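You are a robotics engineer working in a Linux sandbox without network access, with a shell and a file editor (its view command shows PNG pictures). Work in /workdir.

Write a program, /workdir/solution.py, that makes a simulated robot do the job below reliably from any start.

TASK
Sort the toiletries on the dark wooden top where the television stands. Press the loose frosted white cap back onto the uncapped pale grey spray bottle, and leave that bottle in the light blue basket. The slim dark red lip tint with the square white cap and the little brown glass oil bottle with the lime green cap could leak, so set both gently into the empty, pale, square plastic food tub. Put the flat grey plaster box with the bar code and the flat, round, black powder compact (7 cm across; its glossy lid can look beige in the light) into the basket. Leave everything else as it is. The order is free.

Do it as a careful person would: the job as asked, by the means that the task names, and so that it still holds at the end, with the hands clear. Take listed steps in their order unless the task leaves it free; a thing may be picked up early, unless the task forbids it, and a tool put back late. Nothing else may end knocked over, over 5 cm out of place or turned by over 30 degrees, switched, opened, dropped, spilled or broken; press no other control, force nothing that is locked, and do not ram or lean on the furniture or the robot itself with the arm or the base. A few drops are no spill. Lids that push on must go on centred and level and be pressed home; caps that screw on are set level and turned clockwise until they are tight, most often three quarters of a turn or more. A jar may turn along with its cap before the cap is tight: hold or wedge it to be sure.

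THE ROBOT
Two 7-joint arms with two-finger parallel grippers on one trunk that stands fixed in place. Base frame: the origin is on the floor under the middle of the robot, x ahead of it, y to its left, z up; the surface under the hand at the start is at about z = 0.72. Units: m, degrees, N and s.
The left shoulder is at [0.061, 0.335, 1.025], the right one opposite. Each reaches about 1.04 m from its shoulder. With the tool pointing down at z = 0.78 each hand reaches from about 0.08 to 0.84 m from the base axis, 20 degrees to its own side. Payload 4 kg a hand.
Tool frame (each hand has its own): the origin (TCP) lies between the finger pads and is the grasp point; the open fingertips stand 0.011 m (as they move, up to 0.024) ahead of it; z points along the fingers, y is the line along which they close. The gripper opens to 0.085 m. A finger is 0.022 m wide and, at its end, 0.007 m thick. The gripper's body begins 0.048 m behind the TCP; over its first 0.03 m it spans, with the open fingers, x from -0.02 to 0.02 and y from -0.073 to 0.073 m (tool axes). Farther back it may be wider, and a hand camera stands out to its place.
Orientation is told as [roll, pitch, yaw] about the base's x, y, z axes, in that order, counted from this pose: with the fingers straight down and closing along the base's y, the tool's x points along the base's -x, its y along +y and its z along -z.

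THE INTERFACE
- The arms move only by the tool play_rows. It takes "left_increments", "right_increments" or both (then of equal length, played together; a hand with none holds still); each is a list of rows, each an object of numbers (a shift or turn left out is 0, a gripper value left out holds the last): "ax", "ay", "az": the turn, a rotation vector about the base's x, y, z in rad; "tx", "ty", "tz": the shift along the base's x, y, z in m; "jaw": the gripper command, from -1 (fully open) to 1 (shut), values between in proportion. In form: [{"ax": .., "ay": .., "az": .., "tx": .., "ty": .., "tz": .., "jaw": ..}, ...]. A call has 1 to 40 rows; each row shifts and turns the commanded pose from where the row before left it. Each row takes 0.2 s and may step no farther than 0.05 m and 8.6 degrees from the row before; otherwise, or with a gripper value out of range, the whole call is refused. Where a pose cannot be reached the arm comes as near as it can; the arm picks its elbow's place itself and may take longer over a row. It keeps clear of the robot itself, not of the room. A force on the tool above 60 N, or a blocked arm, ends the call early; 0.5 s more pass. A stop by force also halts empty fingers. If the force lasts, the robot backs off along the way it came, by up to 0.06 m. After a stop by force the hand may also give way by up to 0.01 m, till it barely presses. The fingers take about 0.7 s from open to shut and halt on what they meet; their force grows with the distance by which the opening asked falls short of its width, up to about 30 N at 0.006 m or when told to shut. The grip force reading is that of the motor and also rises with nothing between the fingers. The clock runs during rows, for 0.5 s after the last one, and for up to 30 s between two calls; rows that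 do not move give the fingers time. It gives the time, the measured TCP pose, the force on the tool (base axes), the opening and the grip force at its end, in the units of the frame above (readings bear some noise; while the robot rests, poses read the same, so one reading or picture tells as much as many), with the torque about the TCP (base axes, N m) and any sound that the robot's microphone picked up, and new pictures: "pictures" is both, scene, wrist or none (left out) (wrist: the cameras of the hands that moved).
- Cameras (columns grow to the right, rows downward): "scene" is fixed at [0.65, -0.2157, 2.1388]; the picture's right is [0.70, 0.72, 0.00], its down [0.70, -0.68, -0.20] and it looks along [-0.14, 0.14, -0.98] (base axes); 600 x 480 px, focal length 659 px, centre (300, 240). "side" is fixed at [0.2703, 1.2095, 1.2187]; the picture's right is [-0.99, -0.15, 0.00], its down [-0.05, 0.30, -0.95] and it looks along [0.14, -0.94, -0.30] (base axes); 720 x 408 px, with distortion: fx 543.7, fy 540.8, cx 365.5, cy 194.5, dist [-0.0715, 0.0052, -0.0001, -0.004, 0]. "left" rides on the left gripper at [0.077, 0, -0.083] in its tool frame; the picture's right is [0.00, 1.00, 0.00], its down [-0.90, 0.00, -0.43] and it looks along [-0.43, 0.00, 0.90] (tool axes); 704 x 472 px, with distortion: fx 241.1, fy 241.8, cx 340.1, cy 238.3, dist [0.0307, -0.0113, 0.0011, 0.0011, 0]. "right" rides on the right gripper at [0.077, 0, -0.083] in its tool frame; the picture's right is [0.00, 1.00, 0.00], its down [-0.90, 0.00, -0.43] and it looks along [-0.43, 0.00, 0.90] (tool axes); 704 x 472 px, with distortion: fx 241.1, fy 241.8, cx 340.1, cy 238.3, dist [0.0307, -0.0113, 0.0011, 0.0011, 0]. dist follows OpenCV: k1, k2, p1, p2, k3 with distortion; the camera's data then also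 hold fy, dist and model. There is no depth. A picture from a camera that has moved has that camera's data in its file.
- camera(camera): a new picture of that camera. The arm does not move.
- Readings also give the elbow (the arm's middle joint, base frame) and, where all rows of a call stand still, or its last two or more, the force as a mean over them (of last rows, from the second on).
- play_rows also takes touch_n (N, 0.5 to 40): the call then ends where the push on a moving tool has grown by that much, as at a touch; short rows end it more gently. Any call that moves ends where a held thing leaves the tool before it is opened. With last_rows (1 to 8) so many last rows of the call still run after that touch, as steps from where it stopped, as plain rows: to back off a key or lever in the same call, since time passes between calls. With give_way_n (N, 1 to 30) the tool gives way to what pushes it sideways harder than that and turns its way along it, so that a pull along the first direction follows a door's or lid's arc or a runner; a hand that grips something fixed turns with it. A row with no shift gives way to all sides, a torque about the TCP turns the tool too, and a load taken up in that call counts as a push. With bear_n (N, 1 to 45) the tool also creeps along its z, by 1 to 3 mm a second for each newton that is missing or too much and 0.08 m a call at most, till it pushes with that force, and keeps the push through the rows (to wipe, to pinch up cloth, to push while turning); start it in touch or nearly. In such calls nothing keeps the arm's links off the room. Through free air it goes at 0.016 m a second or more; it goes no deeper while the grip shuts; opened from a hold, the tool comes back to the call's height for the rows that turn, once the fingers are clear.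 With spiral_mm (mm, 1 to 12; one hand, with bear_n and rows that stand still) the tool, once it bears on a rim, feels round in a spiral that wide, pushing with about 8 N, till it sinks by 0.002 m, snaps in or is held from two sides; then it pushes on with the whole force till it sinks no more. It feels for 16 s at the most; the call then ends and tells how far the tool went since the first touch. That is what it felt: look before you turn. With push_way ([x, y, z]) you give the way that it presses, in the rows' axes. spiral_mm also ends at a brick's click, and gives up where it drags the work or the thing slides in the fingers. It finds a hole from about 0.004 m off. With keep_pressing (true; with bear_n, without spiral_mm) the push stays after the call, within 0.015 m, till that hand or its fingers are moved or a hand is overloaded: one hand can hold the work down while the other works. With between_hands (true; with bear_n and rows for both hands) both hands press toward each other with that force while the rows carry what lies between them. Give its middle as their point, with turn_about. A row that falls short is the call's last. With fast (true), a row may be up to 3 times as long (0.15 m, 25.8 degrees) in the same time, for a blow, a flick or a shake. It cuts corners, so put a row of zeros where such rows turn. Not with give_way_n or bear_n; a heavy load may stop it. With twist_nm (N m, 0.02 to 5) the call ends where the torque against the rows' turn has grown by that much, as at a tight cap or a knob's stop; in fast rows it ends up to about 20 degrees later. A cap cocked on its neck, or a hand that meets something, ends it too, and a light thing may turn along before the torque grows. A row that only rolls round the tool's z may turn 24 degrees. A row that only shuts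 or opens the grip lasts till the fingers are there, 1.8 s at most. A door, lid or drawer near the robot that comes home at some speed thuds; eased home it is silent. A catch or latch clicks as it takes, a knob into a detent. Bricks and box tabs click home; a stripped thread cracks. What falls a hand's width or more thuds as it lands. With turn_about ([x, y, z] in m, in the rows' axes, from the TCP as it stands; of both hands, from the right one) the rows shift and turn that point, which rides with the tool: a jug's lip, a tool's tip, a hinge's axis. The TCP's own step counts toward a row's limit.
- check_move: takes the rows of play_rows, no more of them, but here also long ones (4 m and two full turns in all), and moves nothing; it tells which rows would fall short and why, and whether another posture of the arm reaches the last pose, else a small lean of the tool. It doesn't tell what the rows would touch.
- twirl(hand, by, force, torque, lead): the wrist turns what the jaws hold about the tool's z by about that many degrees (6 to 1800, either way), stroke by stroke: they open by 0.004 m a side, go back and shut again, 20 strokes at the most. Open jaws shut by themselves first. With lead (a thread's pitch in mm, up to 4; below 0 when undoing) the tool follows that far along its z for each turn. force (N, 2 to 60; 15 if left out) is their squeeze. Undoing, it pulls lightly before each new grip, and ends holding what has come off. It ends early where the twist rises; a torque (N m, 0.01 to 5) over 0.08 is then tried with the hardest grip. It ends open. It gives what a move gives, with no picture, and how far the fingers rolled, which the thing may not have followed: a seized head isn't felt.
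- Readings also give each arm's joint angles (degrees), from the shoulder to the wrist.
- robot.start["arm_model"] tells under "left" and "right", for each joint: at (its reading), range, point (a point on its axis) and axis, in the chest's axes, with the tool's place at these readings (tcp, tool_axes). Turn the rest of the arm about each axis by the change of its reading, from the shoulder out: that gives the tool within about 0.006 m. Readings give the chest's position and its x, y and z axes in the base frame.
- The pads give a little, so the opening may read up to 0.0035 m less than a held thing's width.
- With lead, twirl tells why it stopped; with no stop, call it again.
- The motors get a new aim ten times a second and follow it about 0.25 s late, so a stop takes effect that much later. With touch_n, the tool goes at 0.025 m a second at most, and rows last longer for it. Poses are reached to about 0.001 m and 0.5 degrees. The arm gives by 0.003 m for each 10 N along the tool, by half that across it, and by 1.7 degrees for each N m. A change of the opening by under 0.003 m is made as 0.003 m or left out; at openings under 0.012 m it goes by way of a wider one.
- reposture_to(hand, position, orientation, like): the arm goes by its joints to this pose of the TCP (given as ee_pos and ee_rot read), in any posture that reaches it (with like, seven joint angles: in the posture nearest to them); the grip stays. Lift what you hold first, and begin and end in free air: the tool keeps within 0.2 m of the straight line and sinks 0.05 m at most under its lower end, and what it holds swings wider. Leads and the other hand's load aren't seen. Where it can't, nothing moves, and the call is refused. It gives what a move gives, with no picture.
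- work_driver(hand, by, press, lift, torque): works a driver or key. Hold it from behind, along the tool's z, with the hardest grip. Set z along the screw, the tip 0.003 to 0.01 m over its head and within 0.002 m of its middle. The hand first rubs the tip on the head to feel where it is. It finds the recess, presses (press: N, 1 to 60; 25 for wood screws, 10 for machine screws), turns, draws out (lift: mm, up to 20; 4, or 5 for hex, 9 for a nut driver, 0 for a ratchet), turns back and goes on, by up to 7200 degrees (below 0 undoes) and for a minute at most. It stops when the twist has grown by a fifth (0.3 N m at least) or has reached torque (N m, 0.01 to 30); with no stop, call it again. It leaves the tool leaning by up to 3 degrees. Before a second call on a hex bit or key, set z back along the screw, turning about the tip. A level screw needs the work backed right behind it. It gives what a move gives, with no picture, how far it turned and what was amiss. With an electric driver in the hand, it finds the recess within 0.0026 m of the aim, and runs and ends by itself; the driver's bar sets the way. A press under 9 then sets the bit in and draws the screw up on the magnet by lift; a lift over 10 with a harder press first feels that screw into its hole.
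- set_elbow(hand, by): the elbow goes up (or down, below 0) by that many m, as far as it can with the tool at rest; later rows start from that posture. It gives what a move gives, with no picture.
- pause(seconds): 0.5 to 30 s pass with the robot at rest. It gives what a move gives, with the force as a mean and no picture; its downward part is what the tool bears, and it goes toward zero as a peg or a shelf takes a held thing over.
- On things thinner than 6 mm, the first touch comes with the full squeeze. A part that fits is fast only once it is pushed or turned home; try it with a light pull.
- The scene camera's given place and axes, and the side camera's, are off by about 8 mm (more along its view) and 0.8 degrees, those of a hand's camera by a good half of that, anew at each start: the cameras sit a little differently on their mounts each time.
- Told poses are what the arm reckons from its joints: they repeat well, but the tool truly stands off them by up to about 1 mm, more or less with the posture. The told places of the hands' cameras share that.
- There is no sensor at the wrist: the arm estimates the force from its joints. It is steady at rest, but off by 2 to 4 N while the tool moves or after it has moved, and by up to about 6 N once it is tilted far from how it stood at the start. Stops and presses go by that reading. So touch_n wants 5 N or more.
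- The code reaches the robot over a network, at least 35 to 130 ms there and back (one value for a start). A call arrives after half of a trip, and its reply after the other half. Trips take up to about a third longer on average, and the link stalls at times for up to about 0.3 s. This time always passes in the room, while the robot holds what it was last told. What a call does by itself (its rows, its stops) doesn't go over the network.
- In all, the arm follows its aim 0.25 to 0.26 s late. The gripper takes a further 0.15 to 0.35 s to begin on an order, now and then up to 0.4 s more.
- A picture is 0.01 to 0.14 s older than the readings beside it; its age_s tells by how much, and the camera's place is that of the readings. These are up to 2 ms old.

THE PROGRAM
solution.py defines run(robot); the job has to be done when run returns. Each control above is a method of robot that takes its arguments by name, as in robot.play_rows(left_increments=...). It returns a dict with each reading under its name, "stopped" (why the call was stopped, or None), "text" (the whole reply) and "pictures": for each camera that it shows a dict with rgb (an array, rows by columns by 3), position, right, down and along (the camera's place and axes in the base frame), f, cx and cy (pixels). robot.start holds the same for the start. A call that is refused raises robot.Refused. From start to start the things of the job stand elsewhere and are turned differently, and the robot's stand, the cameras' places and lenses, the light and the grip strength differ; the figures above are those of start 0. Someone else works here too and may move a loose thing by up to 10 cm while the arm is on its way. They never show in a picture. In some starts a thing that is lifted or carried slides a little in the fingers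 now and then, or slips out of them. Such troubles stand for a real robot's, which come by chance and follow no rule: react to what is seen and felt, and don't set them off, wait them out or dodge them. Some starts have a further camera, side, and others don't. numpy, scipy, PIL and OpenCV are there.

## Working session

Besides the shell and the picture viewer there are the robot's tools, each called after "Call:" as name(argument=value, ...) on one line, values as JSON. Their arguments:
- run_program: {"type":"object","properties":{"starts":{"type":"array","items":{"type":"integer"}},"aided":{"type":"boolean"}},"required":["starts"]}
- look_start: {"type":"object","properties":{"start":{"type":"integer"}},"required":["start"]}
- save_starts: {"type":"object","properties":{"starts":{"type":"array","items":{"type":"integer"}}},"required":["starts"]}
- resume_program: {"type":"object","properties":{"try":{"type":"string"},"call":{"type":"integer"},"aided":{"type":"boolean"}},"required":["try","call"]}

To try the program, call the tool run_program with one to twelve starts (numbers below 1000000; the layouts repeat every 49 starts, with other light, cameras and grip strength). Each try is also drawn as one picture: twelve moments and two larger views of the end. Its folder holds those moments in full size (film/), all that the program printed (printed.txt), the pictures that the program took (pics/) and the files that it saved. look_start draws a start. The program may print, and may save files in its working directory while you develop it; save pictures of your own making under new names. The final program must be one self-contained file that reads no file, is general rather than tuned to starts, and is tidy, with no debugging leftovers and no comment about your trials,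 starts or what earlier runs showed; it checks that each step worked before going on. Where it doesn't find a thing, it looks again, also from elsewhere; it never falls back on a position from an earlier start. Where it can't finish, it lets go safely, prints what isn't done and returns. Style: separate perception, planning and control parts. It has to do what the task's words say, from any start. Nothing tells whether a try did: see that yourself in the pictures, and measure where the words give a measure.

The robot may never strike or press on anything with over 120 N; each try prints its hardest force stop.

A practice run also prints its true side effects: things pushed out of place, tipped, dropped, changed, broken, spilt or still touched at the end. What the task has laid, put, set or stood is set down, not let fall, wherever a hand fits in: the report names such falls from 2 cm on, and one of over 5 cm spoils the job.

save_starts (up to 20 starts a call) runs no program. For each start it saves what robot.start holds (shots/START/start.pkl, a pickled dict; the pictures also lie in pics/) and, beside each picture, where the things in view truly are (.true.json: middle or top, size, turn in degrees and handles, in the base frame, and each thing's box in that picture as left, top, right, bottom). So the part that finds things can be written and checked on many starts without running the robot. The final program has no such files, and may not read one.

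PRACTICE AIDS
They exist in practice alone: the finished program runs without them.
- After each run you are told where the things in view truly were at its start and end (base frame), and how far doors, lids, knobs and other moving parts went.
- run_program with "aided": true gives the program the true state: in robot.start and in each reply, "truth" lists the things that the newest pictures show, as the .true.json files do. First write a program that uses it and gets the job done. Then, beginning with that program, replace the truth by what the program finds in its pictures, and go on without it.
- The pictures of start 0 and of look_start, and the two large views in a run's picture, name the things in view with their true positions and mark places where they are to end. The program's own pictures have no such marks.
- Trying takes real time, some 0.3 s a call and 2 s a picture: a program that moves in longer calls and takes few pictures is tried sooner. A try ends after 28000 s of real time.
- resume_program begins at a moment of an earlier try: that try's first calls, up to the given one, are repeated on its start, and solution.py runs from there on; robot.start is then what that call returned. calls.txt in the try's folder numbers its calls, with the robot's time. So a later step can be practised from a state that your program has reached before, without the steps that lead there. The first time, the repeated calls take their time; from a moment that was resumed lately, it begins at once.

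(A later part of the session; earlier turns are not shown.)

Call:
run_program(starts=[163,166,169,184,191,147,148,182,193,158,159,174], aided=true)

```text
start 163: the program did not end by itself; ended at 55 s after 54 calls; force stops 0; side effects: none; picture: runs/030_start163/film.png
truly, at the start (base frame, m): face mist bottle middle [0.482, -0.056, 0.779], turned -15.0 degrees; lip tint middle [0.569, 0.098, 0.757], turned -110.0 degrees; food box middle [0.863, 0.361, 0.745], turned -176.0 degrees; hair oil bottle middle [0.764, 0.113, 0.755], turned -135.0 degrees; powder compact middle [0.693, 0.248, 0.725], turned 171.0 degrees; plastic basket middle [0.526, 0.016, 0.774], turned -148.0 degrees; plaster box middle [0.291, -0.165, 0.729], turned -85.0 degrees; face mist bottle button middle [0.482, -0.056, 0.848], slid to -0.0 (shut 0.0, open 0.005); television middle [0.574, -0.241, 0.925], turned -135.0 degrees; lip tint cap middle [0.569, 0.098, 0.803], turned -110.0 degrees; body scrub tube middle [0.465, -0.012, 0.782], turned 144.0 degrees; face wash tube middle [0.489, 0.048, 0.782], turned 95.0 degrees; day cream tube middle [0.462, 0.029, 0.78], turned 116.0 degrees; face mist bottle cap middle [0.446, -0.148, 0.738], turned -135.0 degrees; pill box lid middle [0.336, -0.16, 0.732], turned to -0.0 degrees (shut 0.0, open 105.0); baby shoe middle [0.539, -0.001, 0.774]
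truly, at the end (base frame, m): face mist bottle middle [0.482, -0.056, 0.779], turned -15.0 degrees; lip tint middle [0.569, 0.098, 0.757], turned -110.0 degrees; food box middle [0.863, 0.361, 0.745], turned -176.0 degrees; hair oil bottle middle [0.764, 0.113, 0.755], turned -135.0 degrees; powder compact middle [0.693, 0.248, 0.725], turned 171.0 degrees; plastic basket middle [0.526, 0.016, 0.774], turned -148.0 degrees; plaster box middle [0.291, -0.165, 0.729], turned -85.0 degrees; battery pack middle [0.33, -0.248, 0.728], turned -131.0 degrees; pill box lid middle [0.336, -0.16, 0.732], turned to -0.0 degrees (shut 0.0, open 105.0); pill box middle [0.336, -0.161, 0.724], turned -157.0 degrees; hair pin middle [0.354, -0.291, 0.723], turned -139.0 degrees; eraser middle [0.392, -0.228, 0.724], turned -130.0 degrees; clear pin tray middle [0.361, -0.294, 0.726], turned -133.0 degrees; finger ring middle [0.329, -0.319, 0.723], turned -135.0 degrees; hair pin middle [0.378, -0.286, 0.723], turned -129.0 degrees; coat button middle [0.303, -0.333, 0.722], turned -135.0 degrees
truly, parts that move: face mist bottle button slides from 0 (shut) to 5 (open) mm: -0 at the start, -0 to -0 on the way, -0 at the end; pill box lid turns from 0 (shut) to 105 (open) degrees: -0 at the start, -0 to -0 on the way, -0 at the end; powder compact lid turns from 0 (shut) to 110 (open) degrees: -0 at the start, -0 to -0 on the way, -0 at the end; television power button slides from 0 (shut) to 2 (open) mm: -0 at the start, -0 to -0 on the way, -0 at the end; floss box lid turns from 0 (shut) to 105 (open) degrees: -0 at the start, -0 to -0 on the way, -0 at the end

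start 166: the program ran to its end; ended at 275 s after 291 calls; force stops 0; side effects: none; picture: runs/030_start166/film.png
truly, at the start (base frame, m): face mist bottle middle [0.517, -0.092, 0.779], turned -15.0 degrees; lip tint middle [0.604, 0.062, 0.757], turned -110.0 degrees; food box middle [0.943, 0.303, 0.745], turned 174.0 degrees; hair oil bottle middle [0.799, 0.078, 0.755], turned -135.0 degrees; powder compact middle [0.776, 0.209, 0.725], turned -121.0 degrees; plastic basket middle [0.561, -0.019, 0.774], turned -148.0 degrees; plaster box middle [0.326, -0.201, 0.729], turned -85.0 degrees; face mist bottle button middle [0.517, -0.092, 0.848], slid to -0.0 (shut 0.0, open 0.005); television middle [0.609, -0.277, 0.925], turned -135.0 degrees; body scrub tube middle [0.5, -0.048, 0.782], turned 144.0 degrees; day cream tube middle [0.497, -0.006, 0.78], turned 116.0 degrees; face wash tube middle [0.525, 0.012, 0.782], turned 95.0 degrees; baby shoe middle [0.574, -0.036, 0.774]; face mist bottle cap middle [0.481, -0.184, 0.738], turned -135.0 degrees; pill box lid middle [0.371, -0.196, 0.732], turned to -0.0 degrees (shut 0.0, open 105.0); paper slip middle [0.417, -0.157, 0.72], its own corners [[0.427, -0.107, 0.72], [0.369, -0.174, 0.72], [0.407, -0.207, 0.72], [0.465, -0.14, 0.72]], 100% lying open
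truly, at the end (base frame, m): face mist bottle middle [0.517, -0.091, 0.779], turned -15.0 degrees; lip tint middle [0.955, 0.289, 0.757], turned 170.0 degrees; food box middle [0.943, 0.303, 0.745], turned 174.0 degrees; hair oil bottle middle [0.931, 0.319, 0.758], turned -76.0 degrees; powder compact middle [0.603, -0.04, 0.8], turned 172.0 degrees; plastic basket middle [0.561, -0.019, 0.774], turned -148.0 degrees; plaster box middle [0.623, -0.039, 0.82], turned 36.0 degrees; face mist bottle button middle [0.517, -0.091, 0.848], slid to -0.0 (shut 0.0, open 0.005); face mist bottle cap middle [0.517, -0.091, 0.843], turned 25.0 degrees; body scrub tube middle [0.5, -0.048, 0.782], turned 144.0 degrees; day cream tube middle [0.497, -0.006, 0.78], turned 116.0 degrees; pill box lid middle [0.371, -0.196, 0.732], turned to -0.0 degrees (shut 0.0, open 105.0); pill box middle [0.372, -0.196, 0.724], turned -157.0 degrees; paper slip middle [0.417, -0.157, 0.72], its own corners [[0.427, -0.107, 0.72], [0.369, -0.174, 0.72], [0.407, -0.207, 0.72], [0.465, -0.14, 0.72]], 100% lying open; television middle [0.609, -0.277, 0.925], turned -135.0 degrees; face wash tube middle [0.525, 0.012, 0.782], turned 95.0 degrees
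truly, parts that move: face mist bottle button slides from 0 (shut) to 5 (open) mm: -0 at the start, -0 to -0 on the way, -0 at the end; pill box lid turns from 0 (shut) to 105 (open) degrees: -0 at the start, -0 to -0 on the way, -0 at the end; powder compact lid turns from 0 (shut) to 110 (open) degrees: -0 at the start, -0 to -0 on the way, -0 at the end; television power button slides from 0 (shut) to 2 (open) mm: -0 at the start, -0 to -0 on the way, -0 at the end; floss box lid turns from 0 (shut) to 105 (open) degrees: -0 at the start, -0 to -0 on the way, -0 at the end; earbud case lid turns from 0 (shut) to 105 (open) degrees: -0 at the start, -0 to -0 on the way, -0 at the end
The bottle is capped and all four things are in their containers.
t=275 hooks T []

start 169: the program ran to its end; ended at 274 s after 279 calls; force stops 0; side effects: none; picture: runs/030_start169/film.png
truly, at the start (base frame, m): face mist bottle middle [0.482, -0.056, 0.779], turned -15.0 degrees; lip tint middle [0.569, 0.098, 0.757], turned -110.0 degrees; food box middle [0.758, 0.286, 0.745], turned -172.0 degrees; hair oil bottle middle [0.764, 0.113, 0.755], turned -135.0 degrees; powder compact middle [0.892, 0.204, 0.725], turned 125.0 degrees; plastic basket middle [0.526, 0.016, 0.774], turned -148.0 degrees; plaster box middle [0.291, -0.165, 0.729], turned -85.0 degrees; face mist bottle button middle [0.482, -0.056, 0.848], slid to -0.0 (shut 0.0, open 0.005); television middle [0.574, -0.241, 0.925], turned -135.0 degrees; lip tint cap middle [0.569, 0.098, 0.803], turned -110.0 degrees; body scrub tube middle [0.465, -0.012, 0.782], turned 144.0 degrees; day cream tube middle [0.462, 0.029, 0.78], turned 116.0 degrees; face wash tube middle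 [0.489, 0.048, 0.782], turned 95.0 degrees; baby shoe middle [0.539, -0.001, 0.774]; face mist bottle cap middle [0.446, -0.148, 0.738], turned -135.0 degrees; pill box lid middle [0.336, -0.16, 0.732], turned to -0.0 degrees (shut 0.0, open 105.0)
truly, at the end (base frame, m): face mist bottle middle [0.482, -0.056, 0.779], turned -15.0 degrees; lip tint middle [0.774, 0.275, 0.757], turned 170.0 degrees; food box middle [0.758, 0.286, 0.745], turned -172.0 degrees; hair oil bottle middle [0.744, 0.297, 0.758], turned -145.0 degrees; powder compact middle [0.568, -0.005, 0.8], turned 72.0 degrees; plastic basket middle [0.526, 0.016, 0.774], turned -148.0 degrees; plaster box middle [0.581, -0.01, 0.819], turned 34.0 degrees; face mist bottle button middle [0.482, -0.056, 0.848], slid to -0.0 (shut 0.0, open 0.005); face mist bottle cap middle [0.482, -0.056, 0.843], turned -94.0 degrees; body scrub tube middle [0.465, -0.012, 0.782], turned 144.0 degrees; day cream tube middle [0.462, 0.029, 0.78], turned 116.0 degrees; pill box lid middle [0.336, -0.16, 0.732], turned to -0.0 degrees (shut 0.0, open 105.0); pill box middle [0.336, -0.161, 0.724], turned -157.0 degrees; paper slip middle [0.382, -0.122, 0.72], its own corners [[0.392, -0.072, 0.72], [0.334, -0.138, 0.72], [0.372, -0.171, 0.72], [0.43, -0.105, 0.72]], 100% lying open; face wash tube middle [0.489, 0.048, 0.782], turned 95.0 degrees; television middle [0.574, -0.241, 0.925], turned -135.0 degrees
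truly, parts that move: face mist bottle button slides from 0 (shut) to 5 (open) mm: -0 at the start, -0 to -0 on the way, -0 at the end; pill box lid turns from 0 (shut) to 105 (open) degrees: -0 at the start, -0 to -0 on the way, -0 at the end; television power button slides from 0 (shut) to 2 (open) mm: -0 at the start, -0 to -0 on the way, -0 at the end; powder compact lid turns from 0 (shut) to 110 (open) degrees: -0 at the start, -0 to 0.1 on the way, -0 at the end; floss box lid turns from 0 (shut) to 105 (open) degrees: -0 at the start, -0 to -0 on the way, -0 at the end
The bottle is capped and all four things are in their containers.
t=274 hooks T []

start 184: the program ran to its end; ended at 420 s after 377 calls; force stops 0; side effects: none; picture: runs/030_start184/film.png
truly, at the start (base frame, m): face mist bottle middle [0.588, -0.021, 0.779], turned -15.0 degrees; lip tint middle [0.675, 0.133, 0.757], turned -110.0 degrees; food box middle [0.87, 0.339, 0.745], turned 127.0 degrees; hair oil bottle middle [0.87, 0.148, 0.755], turned -135.0 degrees; powder compact middle [0.793, 0.165, 0.725], turned 147.0 degrees; plastic basket middle [0.632, 0.051, 0.774], turned -148.0 degrees; plaster box middle [0.397, -0.13, 0.729], turned -85.0 degrees; face mist bottle button middle [0.588, -0.021, 0.848], slid to -0.0 (shut 0.0, open 0.005); television middle [0.68, -0.206, 0.925], turned -135.0 degrees; body scrub tube middle [0.571, 0.023, 0.782], turned 144.0 degrees; pill box lid middle [0.442, -0.125, 0.732], turned to -0.0 degrees (shut 0.0, open 105.0); face mist bottle cap middle [0.552, -0.113, 0.738], turned -135.0 degrees; pill box middle [0.442, -0.125, 0.724], turned -157.0 degrees; day cream tube middle [0.568, 0.065, 0.78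], turned 116.0 degrees; paper slip middle [0.488, -0.086, 0.72], its own corners [[0.498, -0.037, 0.72], [0.44, -0.103, 0.72], [0.478, -0.136, 0.72], [0.536, -0.069, 0.72]], 100% lying open; floss box lid middle [0.531, -0.2, 0.733], turned to -0.0 degrees (shut 0.0, open 105.0)
truly, at the end (base frame, m): face mist bottle middle [0.586, -0.019, 0.779], turned -13.0 degrees; lip tint middle [0.851, 0.341, 0.757], turned -180.0 degrees; food box middle [0.87, 0.339, 0.745], turned 127.0 degrees; hair oil bottle middle [0.889, 0.338, 0.758], turned -44.0 degrees; powder compact middle [0.675, 0.038, 0.8], turned 160.0 degrees; plastic basket middle [0.628, 0.054, 0.774], turned -146.0 degrees; plaster box middle [0.684, 0.031, 0.82], turned 36.0 degrees; pill box lid middle [0.442, -0.125, 0.732], turned to -0.0 degrees (shut 0.0, open 105.0); face mist bottle button middle [0.586, -0.019, 0.848], slid to -0.0 (shut 0.0, open 0.005); face mist bottle cap middle [0.586, -0.019, 0.843], turned -35.0 degrees; pill box middle [0.442, -0.125, 0.724], turned -157.0 degrees; battery pack middle [0.436, -0.212, 0.728], turned -131.0 degrees; paper slip middle [0.488, -0.086, 0.72], its own corners [[0.498, -0.037, 0.72], [0.44, -0.103, 0.72], [0.478, -0.136, 0.72], [0.536, -0.069, 0.72]], 100% lying open; eraser middle [0.498, -0.193, 0.724], turned -130.0 degrees; body scrub tube middle [0.568, 0.024, 0.782], turned 146.0 degrees; hair pin middle [0.46, -0.255, 0.723], turned -139.0 degrees
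truly, parts that move: face mist bottle button slides from 0 (shut) to 5 (open) mm: -0 at the start, -0 to -0 on the way, -0 at the end; pill box lid turns from 0 (shut) to 105 (open) degrees: -0 at the start, -0 to -0 on the way, -0 at the end; floss box lid turns from 0 (shut) to 105 (open) degrees: -0 at the start, -0 to -0 on the way, -0 at the end; earbud case lid turns from 0 (shut) to 105 (open) degrees: -0 at the start, -0 to -0 on the way, -0 at the end; powder compact lid turns from 0 (shut) to 110 (open) degrees: -0 at the start, -0 to -0 on the way, -0 at the end; television power button slides from 0 (shut) to 2 (open) mm: -0 at the start, -0 to -0 on the way, -0 at the end
The bottle is capped and all four things are in their containers.
t=420 hooks T ['159.5 !! Trouble the oil bottle was not found']

start 191: the program ran to its end; ended at 285 s after 299 calls; force stops 0; side effects: none; picture: runs/030_start191/film.png
truly, at the start (base frame, m): face mist bottle middle [0.553, -0.056, 0.779], turned -15.0 degrees; lip tint middle [0.639, 0.098, 0.757], turned -110.0 degrees; food box middle [0.951, 0.351, 0.745], turned 152.0 degrees; hair oil bottle middle [0.834, 0.113, 0.755], turned -135.0 degrees; powder compact middle [0.742, 0.18, 0.725], turned -135.0 degrees; plastic basket middle [0.596, 0.016, 0.774], turned -148.0 degrees; plaster box middle [0.361, -0.165, 0.729], turned -85.0 degrees; television middle [0.645, -0.241, 0.925], turned -135.0 degrees; face mist bottle button middle [0.553, -0.056, 0.848], slid to -0.0 (shut 0.0, open 0.005); body scrub tube middle [0.536, -0.012, 0.782], turned 144.0 degrees; face mist bottle cap middle [0.516, -0.148, 0.738], turned -135.0 degrees; day cream tube middle [0.533, 0.029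, 0.78], turned 116.0 degrees; pill box lid middle [0.407, -0.16, 0.732], turned to -0.0 degrees (shut 0.0, open 105.0); lip tint cap middle [0.639, 0.098, 0.803], turned -110.0 degrees; face wash tube middle [0.56, 0.048, 0.782], turned 95.0 degrees; pill box middle [0.407, -0.161, 0.724], turned -157.0 degrees
truly, at the end (base frame, m): face mist bottle middle [0.553, -0.057, 0.779], turned -15.0 degrees; lip tint middle [0.956, 0.333, 0.757], turned -170.0 degrees; food box middle [0.951, 0.351, 0.745], turned 152.0 degrees; hair oil bottle middle [0.947, 0.37, 0.758], turned -95.0 degrees; powder compact middle [0.641, -0.003, 0.8], turned 177.0 degrees; plastic basket middle [0.596, 0.016, 0.774], turned -148.0 degrees; plaster box middle [0.65, -0.011, 0.82], turned 33.0 degrees; face mist bottle button middle [0.553, -0.057, 0.848], slid to -0.0 (shut 0.0, open 0.005); face mist bottle cap middle [0.553, -0.057, 0.843], turned -115.0 degrees; pill box lid middle [0.407, -0.16, 0.732], turned to -0.0 degrees (shut 0.0, open 105.0); pill box middle [0.407, -0.161, 0.724], turned -157.0 degrees; body scrub tube middle [0.536, -0.012, 0.782], turned 144.0 degrees; paper slip middle [0.453, -0.122, 0.72], its own corners [[0.463, -0.072, 0.72], [0.405, -0.138, 0.72], [0.443, -0.171, 0.72], [0.5, -0.105, 0.72]], 100% lying open; day cream tube middle [0.533, 0.029, 0.78], turned 116.0 degrees; television middle [0.645, -0.241, 0.925], turned -135.0 degrees; battery pack middle [0.401, -0.248, 0.728], turned -131.0 degrees
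truly, parts that move: face mist bottle button slides from 0 (shut) to 5 (open) mm: -0 at the start, -0 to -0 on the way, -0 at the end; pill box lid turns from 0 (shut) to 105 (open) degrees: -0 at the start, -0 to -0 on the way, -0 at the end; powder compact lid turns from 0 (shut) to 110 (open) degrees: -0 at the start, -0 to -0 on the way, -0 at the end; television power button slides from 0 (shut) to 2 (open) mm: -0 at the start, -0 to -0 on the way, -0 at the end; floss box lid turns from 0 (shut) to 105 (open) degrees: -0 at the start, -0 to -0 on the way, -0 at the end; earbud case lid turns from 0 (shut) to 105 (open) degrees: -0 at the start, -0 to -0 on the way, -0 at the end
The bottle is capped and all four things are in their containers.
t=285 hooks T []

start 147: the program ran to its end; ended at 301 s after 301 calls; force stops 0; side effects: none; picture: runs/030_start147/film.png
truly, at the start (base frame, m): face mist bottle middle [0.48, -0.199, 0.779], turned 30.0 degrees; lip tint middle [0.433, -0.029, 0.757], turned -65.0 degrees; food box middle [0.574, 0.371, 0.745], turned 168.0 degrees; hair oil bottle middle [0.56, 0.12, 0.755], turned -90.0 degrees; powder compact middle [0.475, 0.087, 0.725], turned -103.0 degrees; plastic basket middle [0.46, -0.117, 0.774], turned -103.0 degrees; plaster box middle [0.422, -0.412, 0.729], turned -40.0 degrees; face mist bottle button middle [0.48, -0.199, 0.848], slid to -0.0 (shut 0.0, open 0.005); television middle [0.676, -0.265, 0.925], turned -90.0 degrees; body scrub tube middle [0.438, -0.18, 0.782], turned -171.0 degrees; day cream tube middle [0.406, -0.153, 0.78], turned 161.0 degrees; face wash tube middle [0.412, -0.12, 0.782], turned 140.0 degrees; lip tint cap middle [0.433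, -0.029, 0.803], turned -65.0 degrees; lid middle [0.56, 0.12, 0.787], turned -90.0 degrees; baby shoe middle [0.482, -0.12, 0.774]; baby shoe middle [0.491, -0.062, 0.774]
truly, at the end (base frame, m): face mist bottle middle [0.481, -0.199, 0.779], turned 30.0 degrees; lip tint middle [0.564, 0.387, 0.757], turned 80.0 degrees; food box middle [0.574, 0.371, 0.745], turned 168.0 degrees; hair oil bottle middle [0.585, 0.353, 0.758], turned -110.0 degrees; powder compact middle [0.505, -0.102, 0.8], turned -156.0 degrees; plastic basket middle [0.46, -0.117, 0.774], turned -103.0 degrees; plaster box middle [0.516, -0.098, 0.82], turned 73.0 degrees; face mist bottle button middle [0.481, -0.199, 0.848], slid to -0.0 (shut 0.0, open 0.005); face mist bottle cap middle [0.481, -0.199, 0.843], turned -77.0 degrees; day cream tube middle [0.406, -0.153, 0.78], turned 161.0 degrees; face wash tube middle [0.412, -0.12, 0.782], turned 140.0 degrees; body scrub tube middle [0.438, -0.18, 0.782], turned -171.0 degrees; powder compact lid middle [0.509, -0.102, 0.809], turned to -0.0 degrees (shut 0.0, open 110.0); baby shoe middle [0.481, -0.12, 0.774]; baby shoe middle [0.491, -0.062, 0.774]; body scrub tube cap middle [0.438, -0.18, 0.732], turned -171.0 degrees
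truly, parts that move: face mist bottle button slides from 0 (shut) to 5 (open) mm: -0 at the start, -0 to -0 on the way, -0 at the end; pill box lid turns from 0 (shut) to 105 (open) degrees: -0 at the start, -0 to -0 on the way, -0 at the end; powder compact lid turns from 0 (shut) to 110 (open) degrees: -0 at the start, -0 to -0 on the way, -0 at the end; television power button slides from 0 (shut) to 2 (open) mm: -0 at the start, -0 to -0 on the way, -0 at the end; floss box lid turns from 0 (shut) to 105 (open) degrees: -0 at the start, -0 to -0 on the way, -0 at the end; earbud case lid turns from 0 (shut) to 105 (open) degrees: -0 at the start, -0 to -0 on the way, -0 at the end
The bottle is capped and all four things are in their containers.
t=301 hooks T []

start 148: the program ran to its end; ended at 307 s after 298 calls; force stops 0; side effects: none; picture: runs/030_start148/film.png
truly, at the start (base frame, m): face mist bottle middle [0.48, -0.199, 0.779], turned 30.0 degrees; lip tint middle [0.433, -0.029, 0.757], turned -65.0 degrees; food box middle [0.558, 0.427, 0.745], turned -118.0 degrees; hair oil bottle middle [0.56, 0.12, 0.755], turned -90.0 degrees; powder compact middle [0.577, 0.243, 0.725], turned -29.0 degrees; plastic basket middle [0.46, -0.117, 0.774], turned -103.0 degrees; plaster box middle [0.422, -0.412, 0.729], turned -40.0 degrees; face mist bottle button middle [0.48, -0.199, 0.848], slid to -0.0 (shut 0.0, open 0.005); lid middle [0.56, 0.12, 0.787], turned -90.0 degrees; lip tint cap middle [0.433, -0.029, 0.803], turned -65.0 degrees; television middle [0.676, -0.265, 0.925], turned -90.0 degrees; body scrub tube middle [0.438, -0.18, 0.782], turned -171.0 degrees; day cream tube middle [0.406, -0.153, 0.78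], turned 161.0 degrees; face wash tube middle [0.412, -0.12, 0.782], turned 140.0 degrees; baby shoe middle [0.482, -0.12, 0.774]; cotton pad box middle [0.593, 0.001, 0.775], turned -90.0 degrees
truly, at the end (base frame, m): face mist bottle middle [0.481, -0.199, 0.779], turned 30.0 degrees; lip tint middle [0.563, 0.409, 0.757], turned -60.0 degrees; food box middle [0.558, 0.427, 0.745], turned -118.0 degrees; hair oil bottle middle [0.553, 0.445, 0.758], turned -130.0 degrees; powder compact middle [0.507, -0.095, 0.8], turned -98.0 degrees; plastic basket middle [0.46, -0.117, 0.774], turned -103.0 degrees; plaster box middle [0.516, -0.107, 0.82], turned 77.0 degrees; face mist bottle button middle [0.481, -0.199, 0.848], slid to -0.0 (shut 0.0, open 0.005); face mist bottle cap middle [0.481, -0.199, 0.843], turned -91.0 degrees; day cream tube middle [0.406, -0.153, 0.78], turned 161.0 degrees; face wash tube middle [0.412, -0.12, 0.782], turned 140.0 degrees; body scrub tube middle [0.438, -0.18, 0.782], turned -171.0 degrees; powder compact lid middle [0.51, -0.096, 0.809], turned to -0.0 degrees (shut 0.0, open 110.0); baby shoe middle [0.481, -0.119, 0.774]; baby shoe middle [0.49, -0.062, 0.774]; face wash tube cap middle [0.412, -0.12, 0.732], turned 140.0 degrees
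truly, parts that move: face mist bottle button slides from 0 (shut) to 5 (open) mm: -0 at the start, -0 to -0 on the way, -0 at the end; pill box lid turns from 0 (shut) to 105 (open) degrees: -0 at the start, -0 to -0 on the way, -0 at the end; television power button slides from 0 (shut) to 2 (open) mm: -0 at the start, -0 to -0 on the way, -0 at the end; powder compact lid turns from 0 (shut) to 110 (open) degrees: -0 at the start, -0 to 0.1 on the way, -0 at the end; floss box lid turns from 0 (shut) to 105 (open) degrees: -0 at the start, -0 to -0 on the way, -0 at the end; earbud case lid turns from 0 (shut) to 105 (open) degrees: -0 at the start, -0 to -0 on the way, -0 at the end
The bottle is capped and all four things are in their containers.
t=306 hooks T []

start 182: the program ran to its end; ended at 360 s after 341 calls; force stops 0; side effects: none; picture: runs/030_start182/film.png
truly, at the start (base frame, m): face mist bottle middle [0.68, -0.199, 0.779], turned 30.0 degrees; lip tint middle [0.633, -0.029, 0.757], turned -65.0 degrees; food box middle [0.639, 0.426, 0.745], turned -127.0 degrees; hair oil bottle middle [0.76, 0.12, 0.755], turned -90.0 degrees; powder compact middle [0.777, 0.239, 0.725], turned -12.0 degrees; plastic basket middle [0.66, -0.117, 0.774], turned -103.0 degrees; plaster box middle [0.622, -0.411, 0.729], turned -40.0 degrees; face mist bottle button middle [0.68, -0.199, 0.848], slid to -0.0 (shut 0.0, open 0.005); day cream tube middle [0.606, -0.153, 0.78], turned 161.0 degrees; face wash tube middle [0.612, -0.12, 0.782], turned 140.0 degrees; lip tint cap middle [0.633, -0.029, 0.803], turned -65.0 degrees; body scrub tube middle [0.638, -0.18, 0.782], turned -171.0 degrees; lid middle [0.76, 0.12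, 0.787], turned -90.0 degrees; baby shoe middle [0.682, -0.12, 0.774]; powder compact lid middle [0.777, 0.239, 0.735], turned to -0.0 degrees (shut 0.0, open 110.0); baby shoe middle [0.691, -0.062, 0.774]
truly, at the end (base frame, m): face mist bottle middle [0.681, -0.199, 0.779], turned 30.0 degrees; lip tint middle [0.657, 0.429, 0.757], turned 10.0 degrees; food box middle [0.639, 0.426, 0.745], turned -127.0 degrees; hair oil bottle middle [0.62, 0.423, 0.758], turned -147.0 degrees; powder compact middle [0.707, -0.094, 0.8], turned -45.0 degrees; plastic basket middle [0.66, -0.117, 0.774], turned -103.0 degrees; plaster box middle [0.718, -0.096, 0.82], turned -101.0 degrees; day cream tube middle [0.606, -0.153, 0.78], turned 161.0 degrees; face wash tube middle [0.612, -0.12, 0.782], turned 140.0 degrees; face mist bottle button middle [0.681, -0.199, 0.848], slid to -0.0 (shut 0.0, open 0.005); face mist bottle cap middle [0.681, -0.199, 0.843], turned -80.0 degrees; body scrub tube middle [0.638, -0.18, 0.782], turned -171.0 degrees; lid middle [0.62, 0.423, 0.79], turned -147.0 degrees; body scrub tube cap middle [0.638, -0.18, 0.732], turned -171.0 degrees; baby shoe middle [0.681, -0.119, 0.774]; powder compact lid middle [0.711, -0.095, 0.809], turned to -0.0 degrees (shut 0.0, open 110.0)
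truly, parts that move: face mist bottle button slides from 0 (shut) to 5 (open) mm: -0 at the start, -0 to -0 on the way, -0 at the end; powder compact lid turns from 0 (shut) to 110 (open) degrees: -0 at the start, -0 to -0 on the way, -0 at the end; pill box lid turns from 0 (shut) to 105 (open) degrees: -0 at the start, -0 to -0 on the way, -0 at the end; television power button slides from 0 (shut) to 2 (open) mm: -0 at the start, -0 to -0 on the way, -0 at the end; floss box lid turns from 0 (shut) to 105 (open) degrees: -0 at the start, -0 to -0 on the way, -0 at the end; earbud case lid turns from 0 (shut) to 105 (open) degrees: -0 at the start, -0 to -0 on the way, -0 at the end
The bottle is capped and all four things are in their containers.
t=360 hooks T ['162.9 !! Trouble no way to take and place the lip tint']

start 193: the program ran to its end; ended at 313 s after 293 calls; force stops 0; side effects: none; picture: runs/030_start193/film.png
truly, at the start (base frame, m): face mist bottle middle [0.58, -0.199, 0.779], turned 30.0 degrees; lip tint middle [0.533, -0.029, 0.757], turned -65.0 degrees; food box middle [0.622, 0.41, 0.745], turned 125.0 degrees; hair oil bottle middle [0.66, 0.12, 0.755], turned -90.0 degrees; powder compact middle [0.573, 0.151, 0.725], turned 143.0 degrees; plastic basket middle [0.56, -0.117, 0.774], turned -103.0 degrees; plaster box middle [0.522, -0.412, 0.729], turned -40.0 degrees; face mist bottle button middle [0.58, -0.199, 0.848], slid to -0.0 (shut 0.0, open 0.005); lid middle [0.66, 0.12, 0.787], turned -90.0 degrees; day cream tube middle [0.506, -0.153, 0.78], turned 161.0 degrees; powder compact lid middle [0.573, 0.151, 0.735], turned to -0.0 degrees (shut 0.0, open 110.0); body scrub tube middle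 [0.538, -0.18, 0.782], turned -171.0 degrees; face wash tube middle [0.512, -0.12, 0.782], turned 140.0 degrees; lip tint cap middle [0.533, -0.029, 0.803], turned -65.0 degrees; baby shoe middle [0.582, -0.12, 0.774]; body scrub tube cap middle [0.538, -0.18, 0.732], turned -171.0 degrees
truly, at the end (base frame, m): face mist bottle middle [0.581, -0.199, 0.779], turned 30.0 degrees; lip tint middle [0.603, 0.413, 0.757], turned 71.0 degrees; food box middle [0.622, 0.41, 0.745], turned 125.0 degrees; hair oil bottle middle [0.641, 0.408, 0.758], turned -60.0 degrees; powder compact middle [0.603, -0.093, 0.802], turned 92.0 degrees; plastic basket middle [0.56, -0.117, 0.774], turned -103.0 degrees; plaster box middle [0.618, -0.091, 0.821], turned 80.0 degrees; face mist bottle button middle [0.581, -0.199, 0.848], slid to -0.0 (shut 0.0, open 0.005); face mist bottle cap middle [0.581, -0.199, 0.843], turned -94.0 degrees; day cream tube middle [0.506, -0.153, 0.78], turned 161.0 degrees; face wash tube middle [0.512, -0.12, 0.782], turned 140.0 degrees; lip tint cap middle [0.603, 0.413, 0.803], turned 71.0 degrees; body scrub tube middle [0.538, -0.18, 0.782], turned -171.0 degrees; day cream tube cap middle [0.506, -0.153, 0.732], turned 161.0 degrees; powder compact lid middle [0.607, -0.094, 0.811], turned to -0.0 degrees (shut 0.0, open 110.0); lid middle [0.641, 0.408, 0.79], turned -60.0 degrees
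truly, parts that move: face mist bottle button slides from 0 (shut) to 5 (open) mm: -0 at the start, -0 to -0 on the way, -0 at the end; powder compact lid turns from 0 (shut) to 110 (open) degrees: -0 at the start, -0 to 0.1 on the way, -0 at the end; pill box lid turns from 0 (shut) to 105 (open) degrees: -0 at the start, -0 to -0 on the way, -0 at the end; television power button slides from 0 (shut) to 2 (open) mm: -0 at the start, -0 to -0 on the way, -0 at the end; floss box lid turns from 0 (shut) to 105 (open) degrees: -0 at the start, -0 to -0 on the way, -0 at the end; earbud case lid turns from 0 (shut) to 105 (open) degrees: -0 at the start, -0 to -0 on the way, -0 at the end
The bottle is capped and all four things are in their containers.
t=313 hooks T []

start 158: the program ran to its end; ended at 435 s after 426 calls; force stops 0; side effects: none; picture: runs/030_start158/film.png
truly, at the start (base frame, m): face mist bottle middle [0.481, 0.401, 0.779], turned 30.0 degrees; lip tint middle [0.433, 0.571, 0.757], turned -65.0 degrees; food box middle [0.57, 0.879, 0.745], turned -58.0 degrees; hair oil bottle middle [0.56, 0.72, 0.755], turned -90.0 degrees; powder compact middle [0.448, 0.711, 0.725], turned 154.0 degrees; plastic basket middle [0.461, 0.483, 0.774], turned -103.0 degrees; plaster box middle [0.423, 0.188, 0.729], turned -40.0 degrees; face mist bottle button middle [0.481, 0.401, 0.848], slid to -0.0 (shut 0.0, open 0.005); battery pack middle [0.508, 0.158, 0.728], turned -86.0 degrees; pill box lid middle [0.451, 0.224, 0.732], turned to -0.0 degrees (shut 0.0, open 105.0); coat button middle [0.55, 0.079, 0.722], turned -90.0 degrees; pill box middle [0.451, 0.224, 0.724], turned -112.0 degrees; finger ring middle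 [0.559, 0.107, 0.723], turned -90.0 degrees; earbud case lid middle [0.597, 0.046, 0.738], turned to -0.0 degrees (shut 0.0, open 105.0); hair pin middle [0.556, 0.145, 0.723], turned -94.0 degrees; lip tint cap middle [0.433, 0.571, 0.803], turned -65.0 degrees
truly, at the end (base frame, m): face mist bottle middle [0.481, 0.401, 0.779], turned 30.0 degrees; lip tint middle [0.589, 0.873, 0.757], turned -110.0 degrees; food box middle [0.57, 0.879, 0.745], turned -58.0 degrees; hair oil bottle middle [0.555, 0.882, 0.758], turned -61.0 degrees; powder compact middle [0.507, 0.502, 0.8], turned 31.0 degrees; plastic basket middle [0.461, 0.483, 0.774], turned -103.0 degrees; plaster box middle [0.517, 0.499, 0.82], turned 77.0 degrees; face wash tube middle [0.413, 0.48, 0.782], turned 140.0 degrees; day cream tube middle [0.406, 0.447, 0.78], turned 161.0 degrees; baby shoe middle [0.491, 0.538, 0.774]; powder compact lid middle [0.511, 0.501, 0.809], turned to -0.0 degrees (shut 0.0, open 110.0); face mist bottle button middle [0.481, 0.401, 0.848], slid to -0.0 (shut 0.0, open 0.005); baby shoe middle [0.481, 0.481, 0.774]; face mist bottle cap middle [0.481, 0.401, 0.843], turned -81.0 degrees; body scrub tube middle [0.438, 0.42, 0.782], turned -171.0 degrees; soap box middle [0.484, 0.537, 0.74], turned -13.0 degrees
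truly, parts that move: face mist bottle button slides from 0 (shut) to 5 (open) mm: -0 at the start, -0 to -0 on the way, -0 at the end; pill box lid turns from 0 (shut) to 105 (open) degrees: -0 at the start, -0 to -0 on the way, -0 at the end; earbud case lid turns from 0 (shut) to 105 (open) degrees: -0 at the start, -0 to -0 on the way, -0 at the end; floss box lid turns from 0 (shut) to 105 (open) degrees: -0 at the start, -0 to -0 on the way, -0 at the end; powder compact lid turns from 0 (shut) to 110 (open) degrees: -0 at the start, -0 to -0 on the way, -0 at the end; television power button slides from 0 (shut) to 2 (open) mm: -0 at the start, -0 to -0 on the way, -0 at the end
The bottle is capped and all four things are in their containers.
t=435 hooks T ['146.4 !! Trouble the oil bottle slipped in the fingers', '367.3 !! Trouble the plaster box did not stay in the basket']

start 159: the program ran to its end; ended at 391 s after 359 calls; force stops 0; side effects: none; picture: runs/030_start159/film.png
truly, at the start (base frame, m): face mist bottle middle [0.48, 0.351, 0.779], turned 30.0 degrees; lip tint middle [0.433, 0.521, 0.757], turned -65.0 degrees; food box middle [0.515, 0.922, 0.745], turned -64.0 degrees; hair oil bottle middle [0.56, 0.67, 0.755], turned -90.0 degrees; powder compact middle [0.448, 0.676, 0.725], turned -113.0 degrees; plastic basket middle [0.46, 0.433, 0.774], turned -103.0 degrees; plaster box middle [0.422, 0.139, 0.729], turned -40.0 degrees; lip tint cap middle [0.433, 0.521, 0.803], turned -65.0 degrees; baby shoe middle [0.491, 0.488, 0.774]; lid middle [0.56, 0.67, 0.787], turned -90.0 degrees; cotton pad box middle [0.592, 0.551, 0.775], turned -90.0 degrees; face mist bottle button middle [0.48, 0.351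, 0.848], slid to -0.0 (shut 0.0, open 0.005); baby shoe middle [0.482, 0.43, 0.774]; face wash tube middle [0.412, 0.43, 0.782], turned 140.0 degrees; battery pack middle [0.508, 0.108, 0.728], turned -86.0 degrees; pill box lid middle [0.451, 0.174, 0.732], turned to -0.0 degrees (shut 0.0, open 105.0)
truly, at the end (base frame, m): face mist bottle middle [0.481, 0.351, 0.779], turned 30.0 degrees; lip tint middle [0.519, 0.941, 0.757], turned -130.0 degrees; food box middle [0.515, 0.922, 0.745], turned -64.0 degrees; hair oil bottle middle [0.508, 0.906, 0.758], turned 90.0 degrees; powder compact middle [0.502, 0.452, 0.802], turned 93.0 degrees; plastic basket middle [0.46, 0.433, 0.774], turned -103.0 degrees; plaster box middle [0.51, 0.445, 0.823], turned -14.0 degrees; powder compact lid middle [0.506, 0.451, 0.811], turned to -0.0 degrees (shut 0.0, open 110.0); face mist bottle button middle [0.481, 0.351, 0.848], slid to -0.0 (shut 0.0, open 0.005); face wash tube middle [0.413, 0.43, 0.782], turned 140.0 degrees; face mist bottle cap middle [0.481, 0.351, 0.843], turned -91.0 degrees; day cream tube middle [0.406, 0.397, 0.78], turned 161.0 degrees; baby shoe middle [0.491, 0.488, 0.774]; baby shoe middle [0.481, 0.431, 0.774]; body scrub tube middle [0.438, 0.37, 0.782], turned -171.0 degrees; soap box middle [0.484, 0.487, 0.74], turned -13.0 degrees
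truly, parts that move: face mist bottle button slides from 0 (shut) to 5 (open) mm: -0 at the start, -0 to -0 on the way, -0 at the end; pill box lid turns from 0 (shut) to 105 (open) degrees: -0 at the start, -0 to -0 on the way, -0 at the end; floss box lid turns from 0 (shut) to 105 (open) degrees: -0 at the start, -0 to -0 on the way, -0 at the end; powder compact lid turns from 0 (shut) to 110 (open) degrees: -0 at the start, -0 to -0 on the way, -0 at the end; television power button slides from 0 (shut) to 2 (open) mm: -0 at the start, -0 to -0 on the way, -0 at the end; earbud case lid turns from 0 (shut) to 105 (open) degrees: -0 at the start, -0 to -0 on the way, -0 at the end
The bottle is capped and all four things are in their containers.
t=391 hooks T ['248.9 !! Trouble the powder compact slipped out of the fingers']

start 174: the program ran to its end; ended at 284 s after 283 calls; force stops 0; side effects: none; picture: runs/030_start174/film.png
truly, at the start (base frame, m): face mist bottle middle [0.481, 0.401, 0.779], turned 30.0 degrees; lip tint middle [0.433, 0.571, 0.757], turned -65.0 degrees; food box middle [0.562, 0.884, 0.745], turned -108.0 degrees; hair oil bottle middle [0.56, 0.72, 0.755], turned -90.0 degrees; powder compact middle [0.469, 0.688, 0.725], turned 7.0 degrees; plastic basket middle [0.461, 0.483, 0.774], turned -103.0 degrees; plaster box middle [0.423, 0.188, 0.729], turned -40.0 degrees; face mist bottle button middle [0.481, 0.401, 0.848], slid to -0.0 (shut 0.0, open 0.005); lip tint cap middle [0.433, 0.571, 0.803], turned -65.0 degrees; face wash tube middle [0.413, 0.48, 0.782], turned 140.0 degrees; baby shoe middle [0.491, 0.538, 0.774]; baby shoe middle [0.482, 0.48, 0.774]; day cream tube middle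 [0.406, 0.447, 0.78], turned 161.0 degrees; body scrub tube middle [0.438, 0.42, 0.782], turned -171.0 degrees; soap box middle [0.484, 0.537, 0.74], turned -13.0 degrees; face mask box middle [0.481, 0.471, 0.74], turned -103.0 degrees
truly, at the end (base frame, m): face mist bottle middle [0.481, 0.401, 0.779], turned 30.0 degrees; lip tint middle [0.579, 0.893, 0.757], turned -130.0 degrees; food box middle [0.562, 0.884, 0.745], turned -108.0 degrees; hair oil bottle middle [0.543, 0.877, 0.758], turned -69.0 degrees; powder compact middle [0.507, 0.504, 0.8], turned -131.0 degrees; plastic basket middle [0.461, 0.483, 0.774], turned -103.0 degrees; plaster box middle [0.518, 0.501, 0.82], turned 78.0 degrees; face mist bottle button middle [0.481, 0.401, 0.848], slid to -0.0 (shut 0.0, open 0.005); face mist bottle cap middle [0.481, 0.401, 0.843], turned -90.0 degrees; face wash tube middle [0.413, 0.48, 0.782], turned 140.0 degrees; powder compact lid middle [0.51, 0.504, 0.81], turned to -0.0 degrees (shut 0.0, open 110.0); day cream tube middle [0.406, 0.447, 0.78], turned 161.0 degrees; body scrub tube middle [0.438, 0.42, 0.782], turned -171.0 degrees; baby shoe middle [0.481, 0.48, 0.774]; baby shoe middle [0.491, 0.538, 0.774]; face wash tube cap middle [0.413, 0.48, 0.732], turned 140.0 degrees
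truly, parts that move: face mist bottle button slides from 0 (shut) to 5 (open) mm: -0 at the start, -0 to -0 on the way, -0 at the end; pill box lid turns from 0 (shut) to 105 (open) degrees: -0 at the start, -0 to -0 on the way, -0 at the end; earbud case lid turns from 0 (shut) to 105 (open) degrees: -0 at the start, -0 to -0 on the way, -0 at the end; floss box lid turns from 0 (shut) to 105 (open) degrees: -0 at the start, -0 to -0 on the way, -0 at the end; powder compact lid turns from 0 (shut) to 110 (open) degrees: -0 at the start, -0 to 0.1 on the way, -0 at the end; television power button slides from 0 (shut) to 2 (open) mm: -0 at the start, -0 to -0 on the way, -0 at the end
The bottle is capped and all four things are in their containers.
t=284 hooks T []
```

```bash
cd /workdir; d=runs/030_start163; ls $d $d/pics | head -70 | tr '\n' ' '; echo; cat $d/printed.txt | tail; tail -8 $d/calls.txt | cut -c1-200; ls -la --time-style=full-iso $d/pics | tail -2; ls -la --time-style=full-iso $d | head -12; ls -la --time-style=full-iso $d/pics | head -5
```

```text
runs/030_start163: calls.txt film film.png pics printed.txt solution.py  runs/030_start163/pics: 000_left.json 000_left.png 000_right.json 000_right.png 000_scene.json 000_scene.png 000_side.json 000_side.png 013_left.json 013_left.png 016_left.json 016_left.png 019_left.json 019_left.png 023_left.json 023_left.png 026_left.json 026_left.png 030_left.json 030_left.png 033_left.json 033_left.png 036_left.json 036_left.png 040_left.json 040_left.png 046_right.json 046_right.png 049_right.json 049_right.png 052_right.json 052_right.png 055_right.json 055_right.png 059_right.json 059_right.png 062_right.json 062_right.png 
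47 51.6 s play_rows
48 51.7 s camera
49 51.8 s check_move
50 53.0 s play_rows
51 53.1 s camera
52 53.2 s check_move
53 54.6 s play_rows
54 54.7 s camera
-rw-r--r-- 1 agent agent    278 1970-01-01 00:00:00.000000000 +0000 062_right.json
-rw-r--r-- 1 agent agent 401551 1970-01-01 00:00:00.000000000 +0000 062_right.png
total 1376
drwxr-xr-x  4 agent agent    4096 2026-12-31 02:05:05.371938691 +0000 .
drwxr-xr-x 99 agent agent    4096 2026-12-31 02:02:58.919933358 +0000 ..
-rw-r--r--  1 agent agent    1044 1970-01-01 00:00:00.000000000 +0000 calls.txt
drwxr-xr-x  2 agent agent    4096 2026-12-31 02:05:05.359938691 +0000 film
-rw-r--r--  1 agent agent 1287469 1970-01-01 00:00:00.000000000 +0000 film.png
drwxr-xr-x  2 agent agent    4096 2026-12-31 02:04:13.078423020 +0000 pics
-rw-r--r--  1 agent agent       0 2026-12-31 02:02:58.699933348 +0000 printed.txt
-rw-r--r--  1 agent agent   95271 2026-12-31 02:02:58.303933332 +0000 solution.py
total 8488
drwxr-xr-x 2 agent agent   4096 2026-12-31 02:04:13.078423020 +0000 .
drwxr-xr-x 4 agent agent   4096 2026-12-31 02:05:05.371938691 +0000 ..
-rw-r--r-- 1 agent agent    273 1970-01-01 00:00:00.000000000 +0000 000_left.json
-rw-r--r-- 1 agent agent 496906 1970-01-01 00:00:00.000000000 +0000 000_left.png
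```

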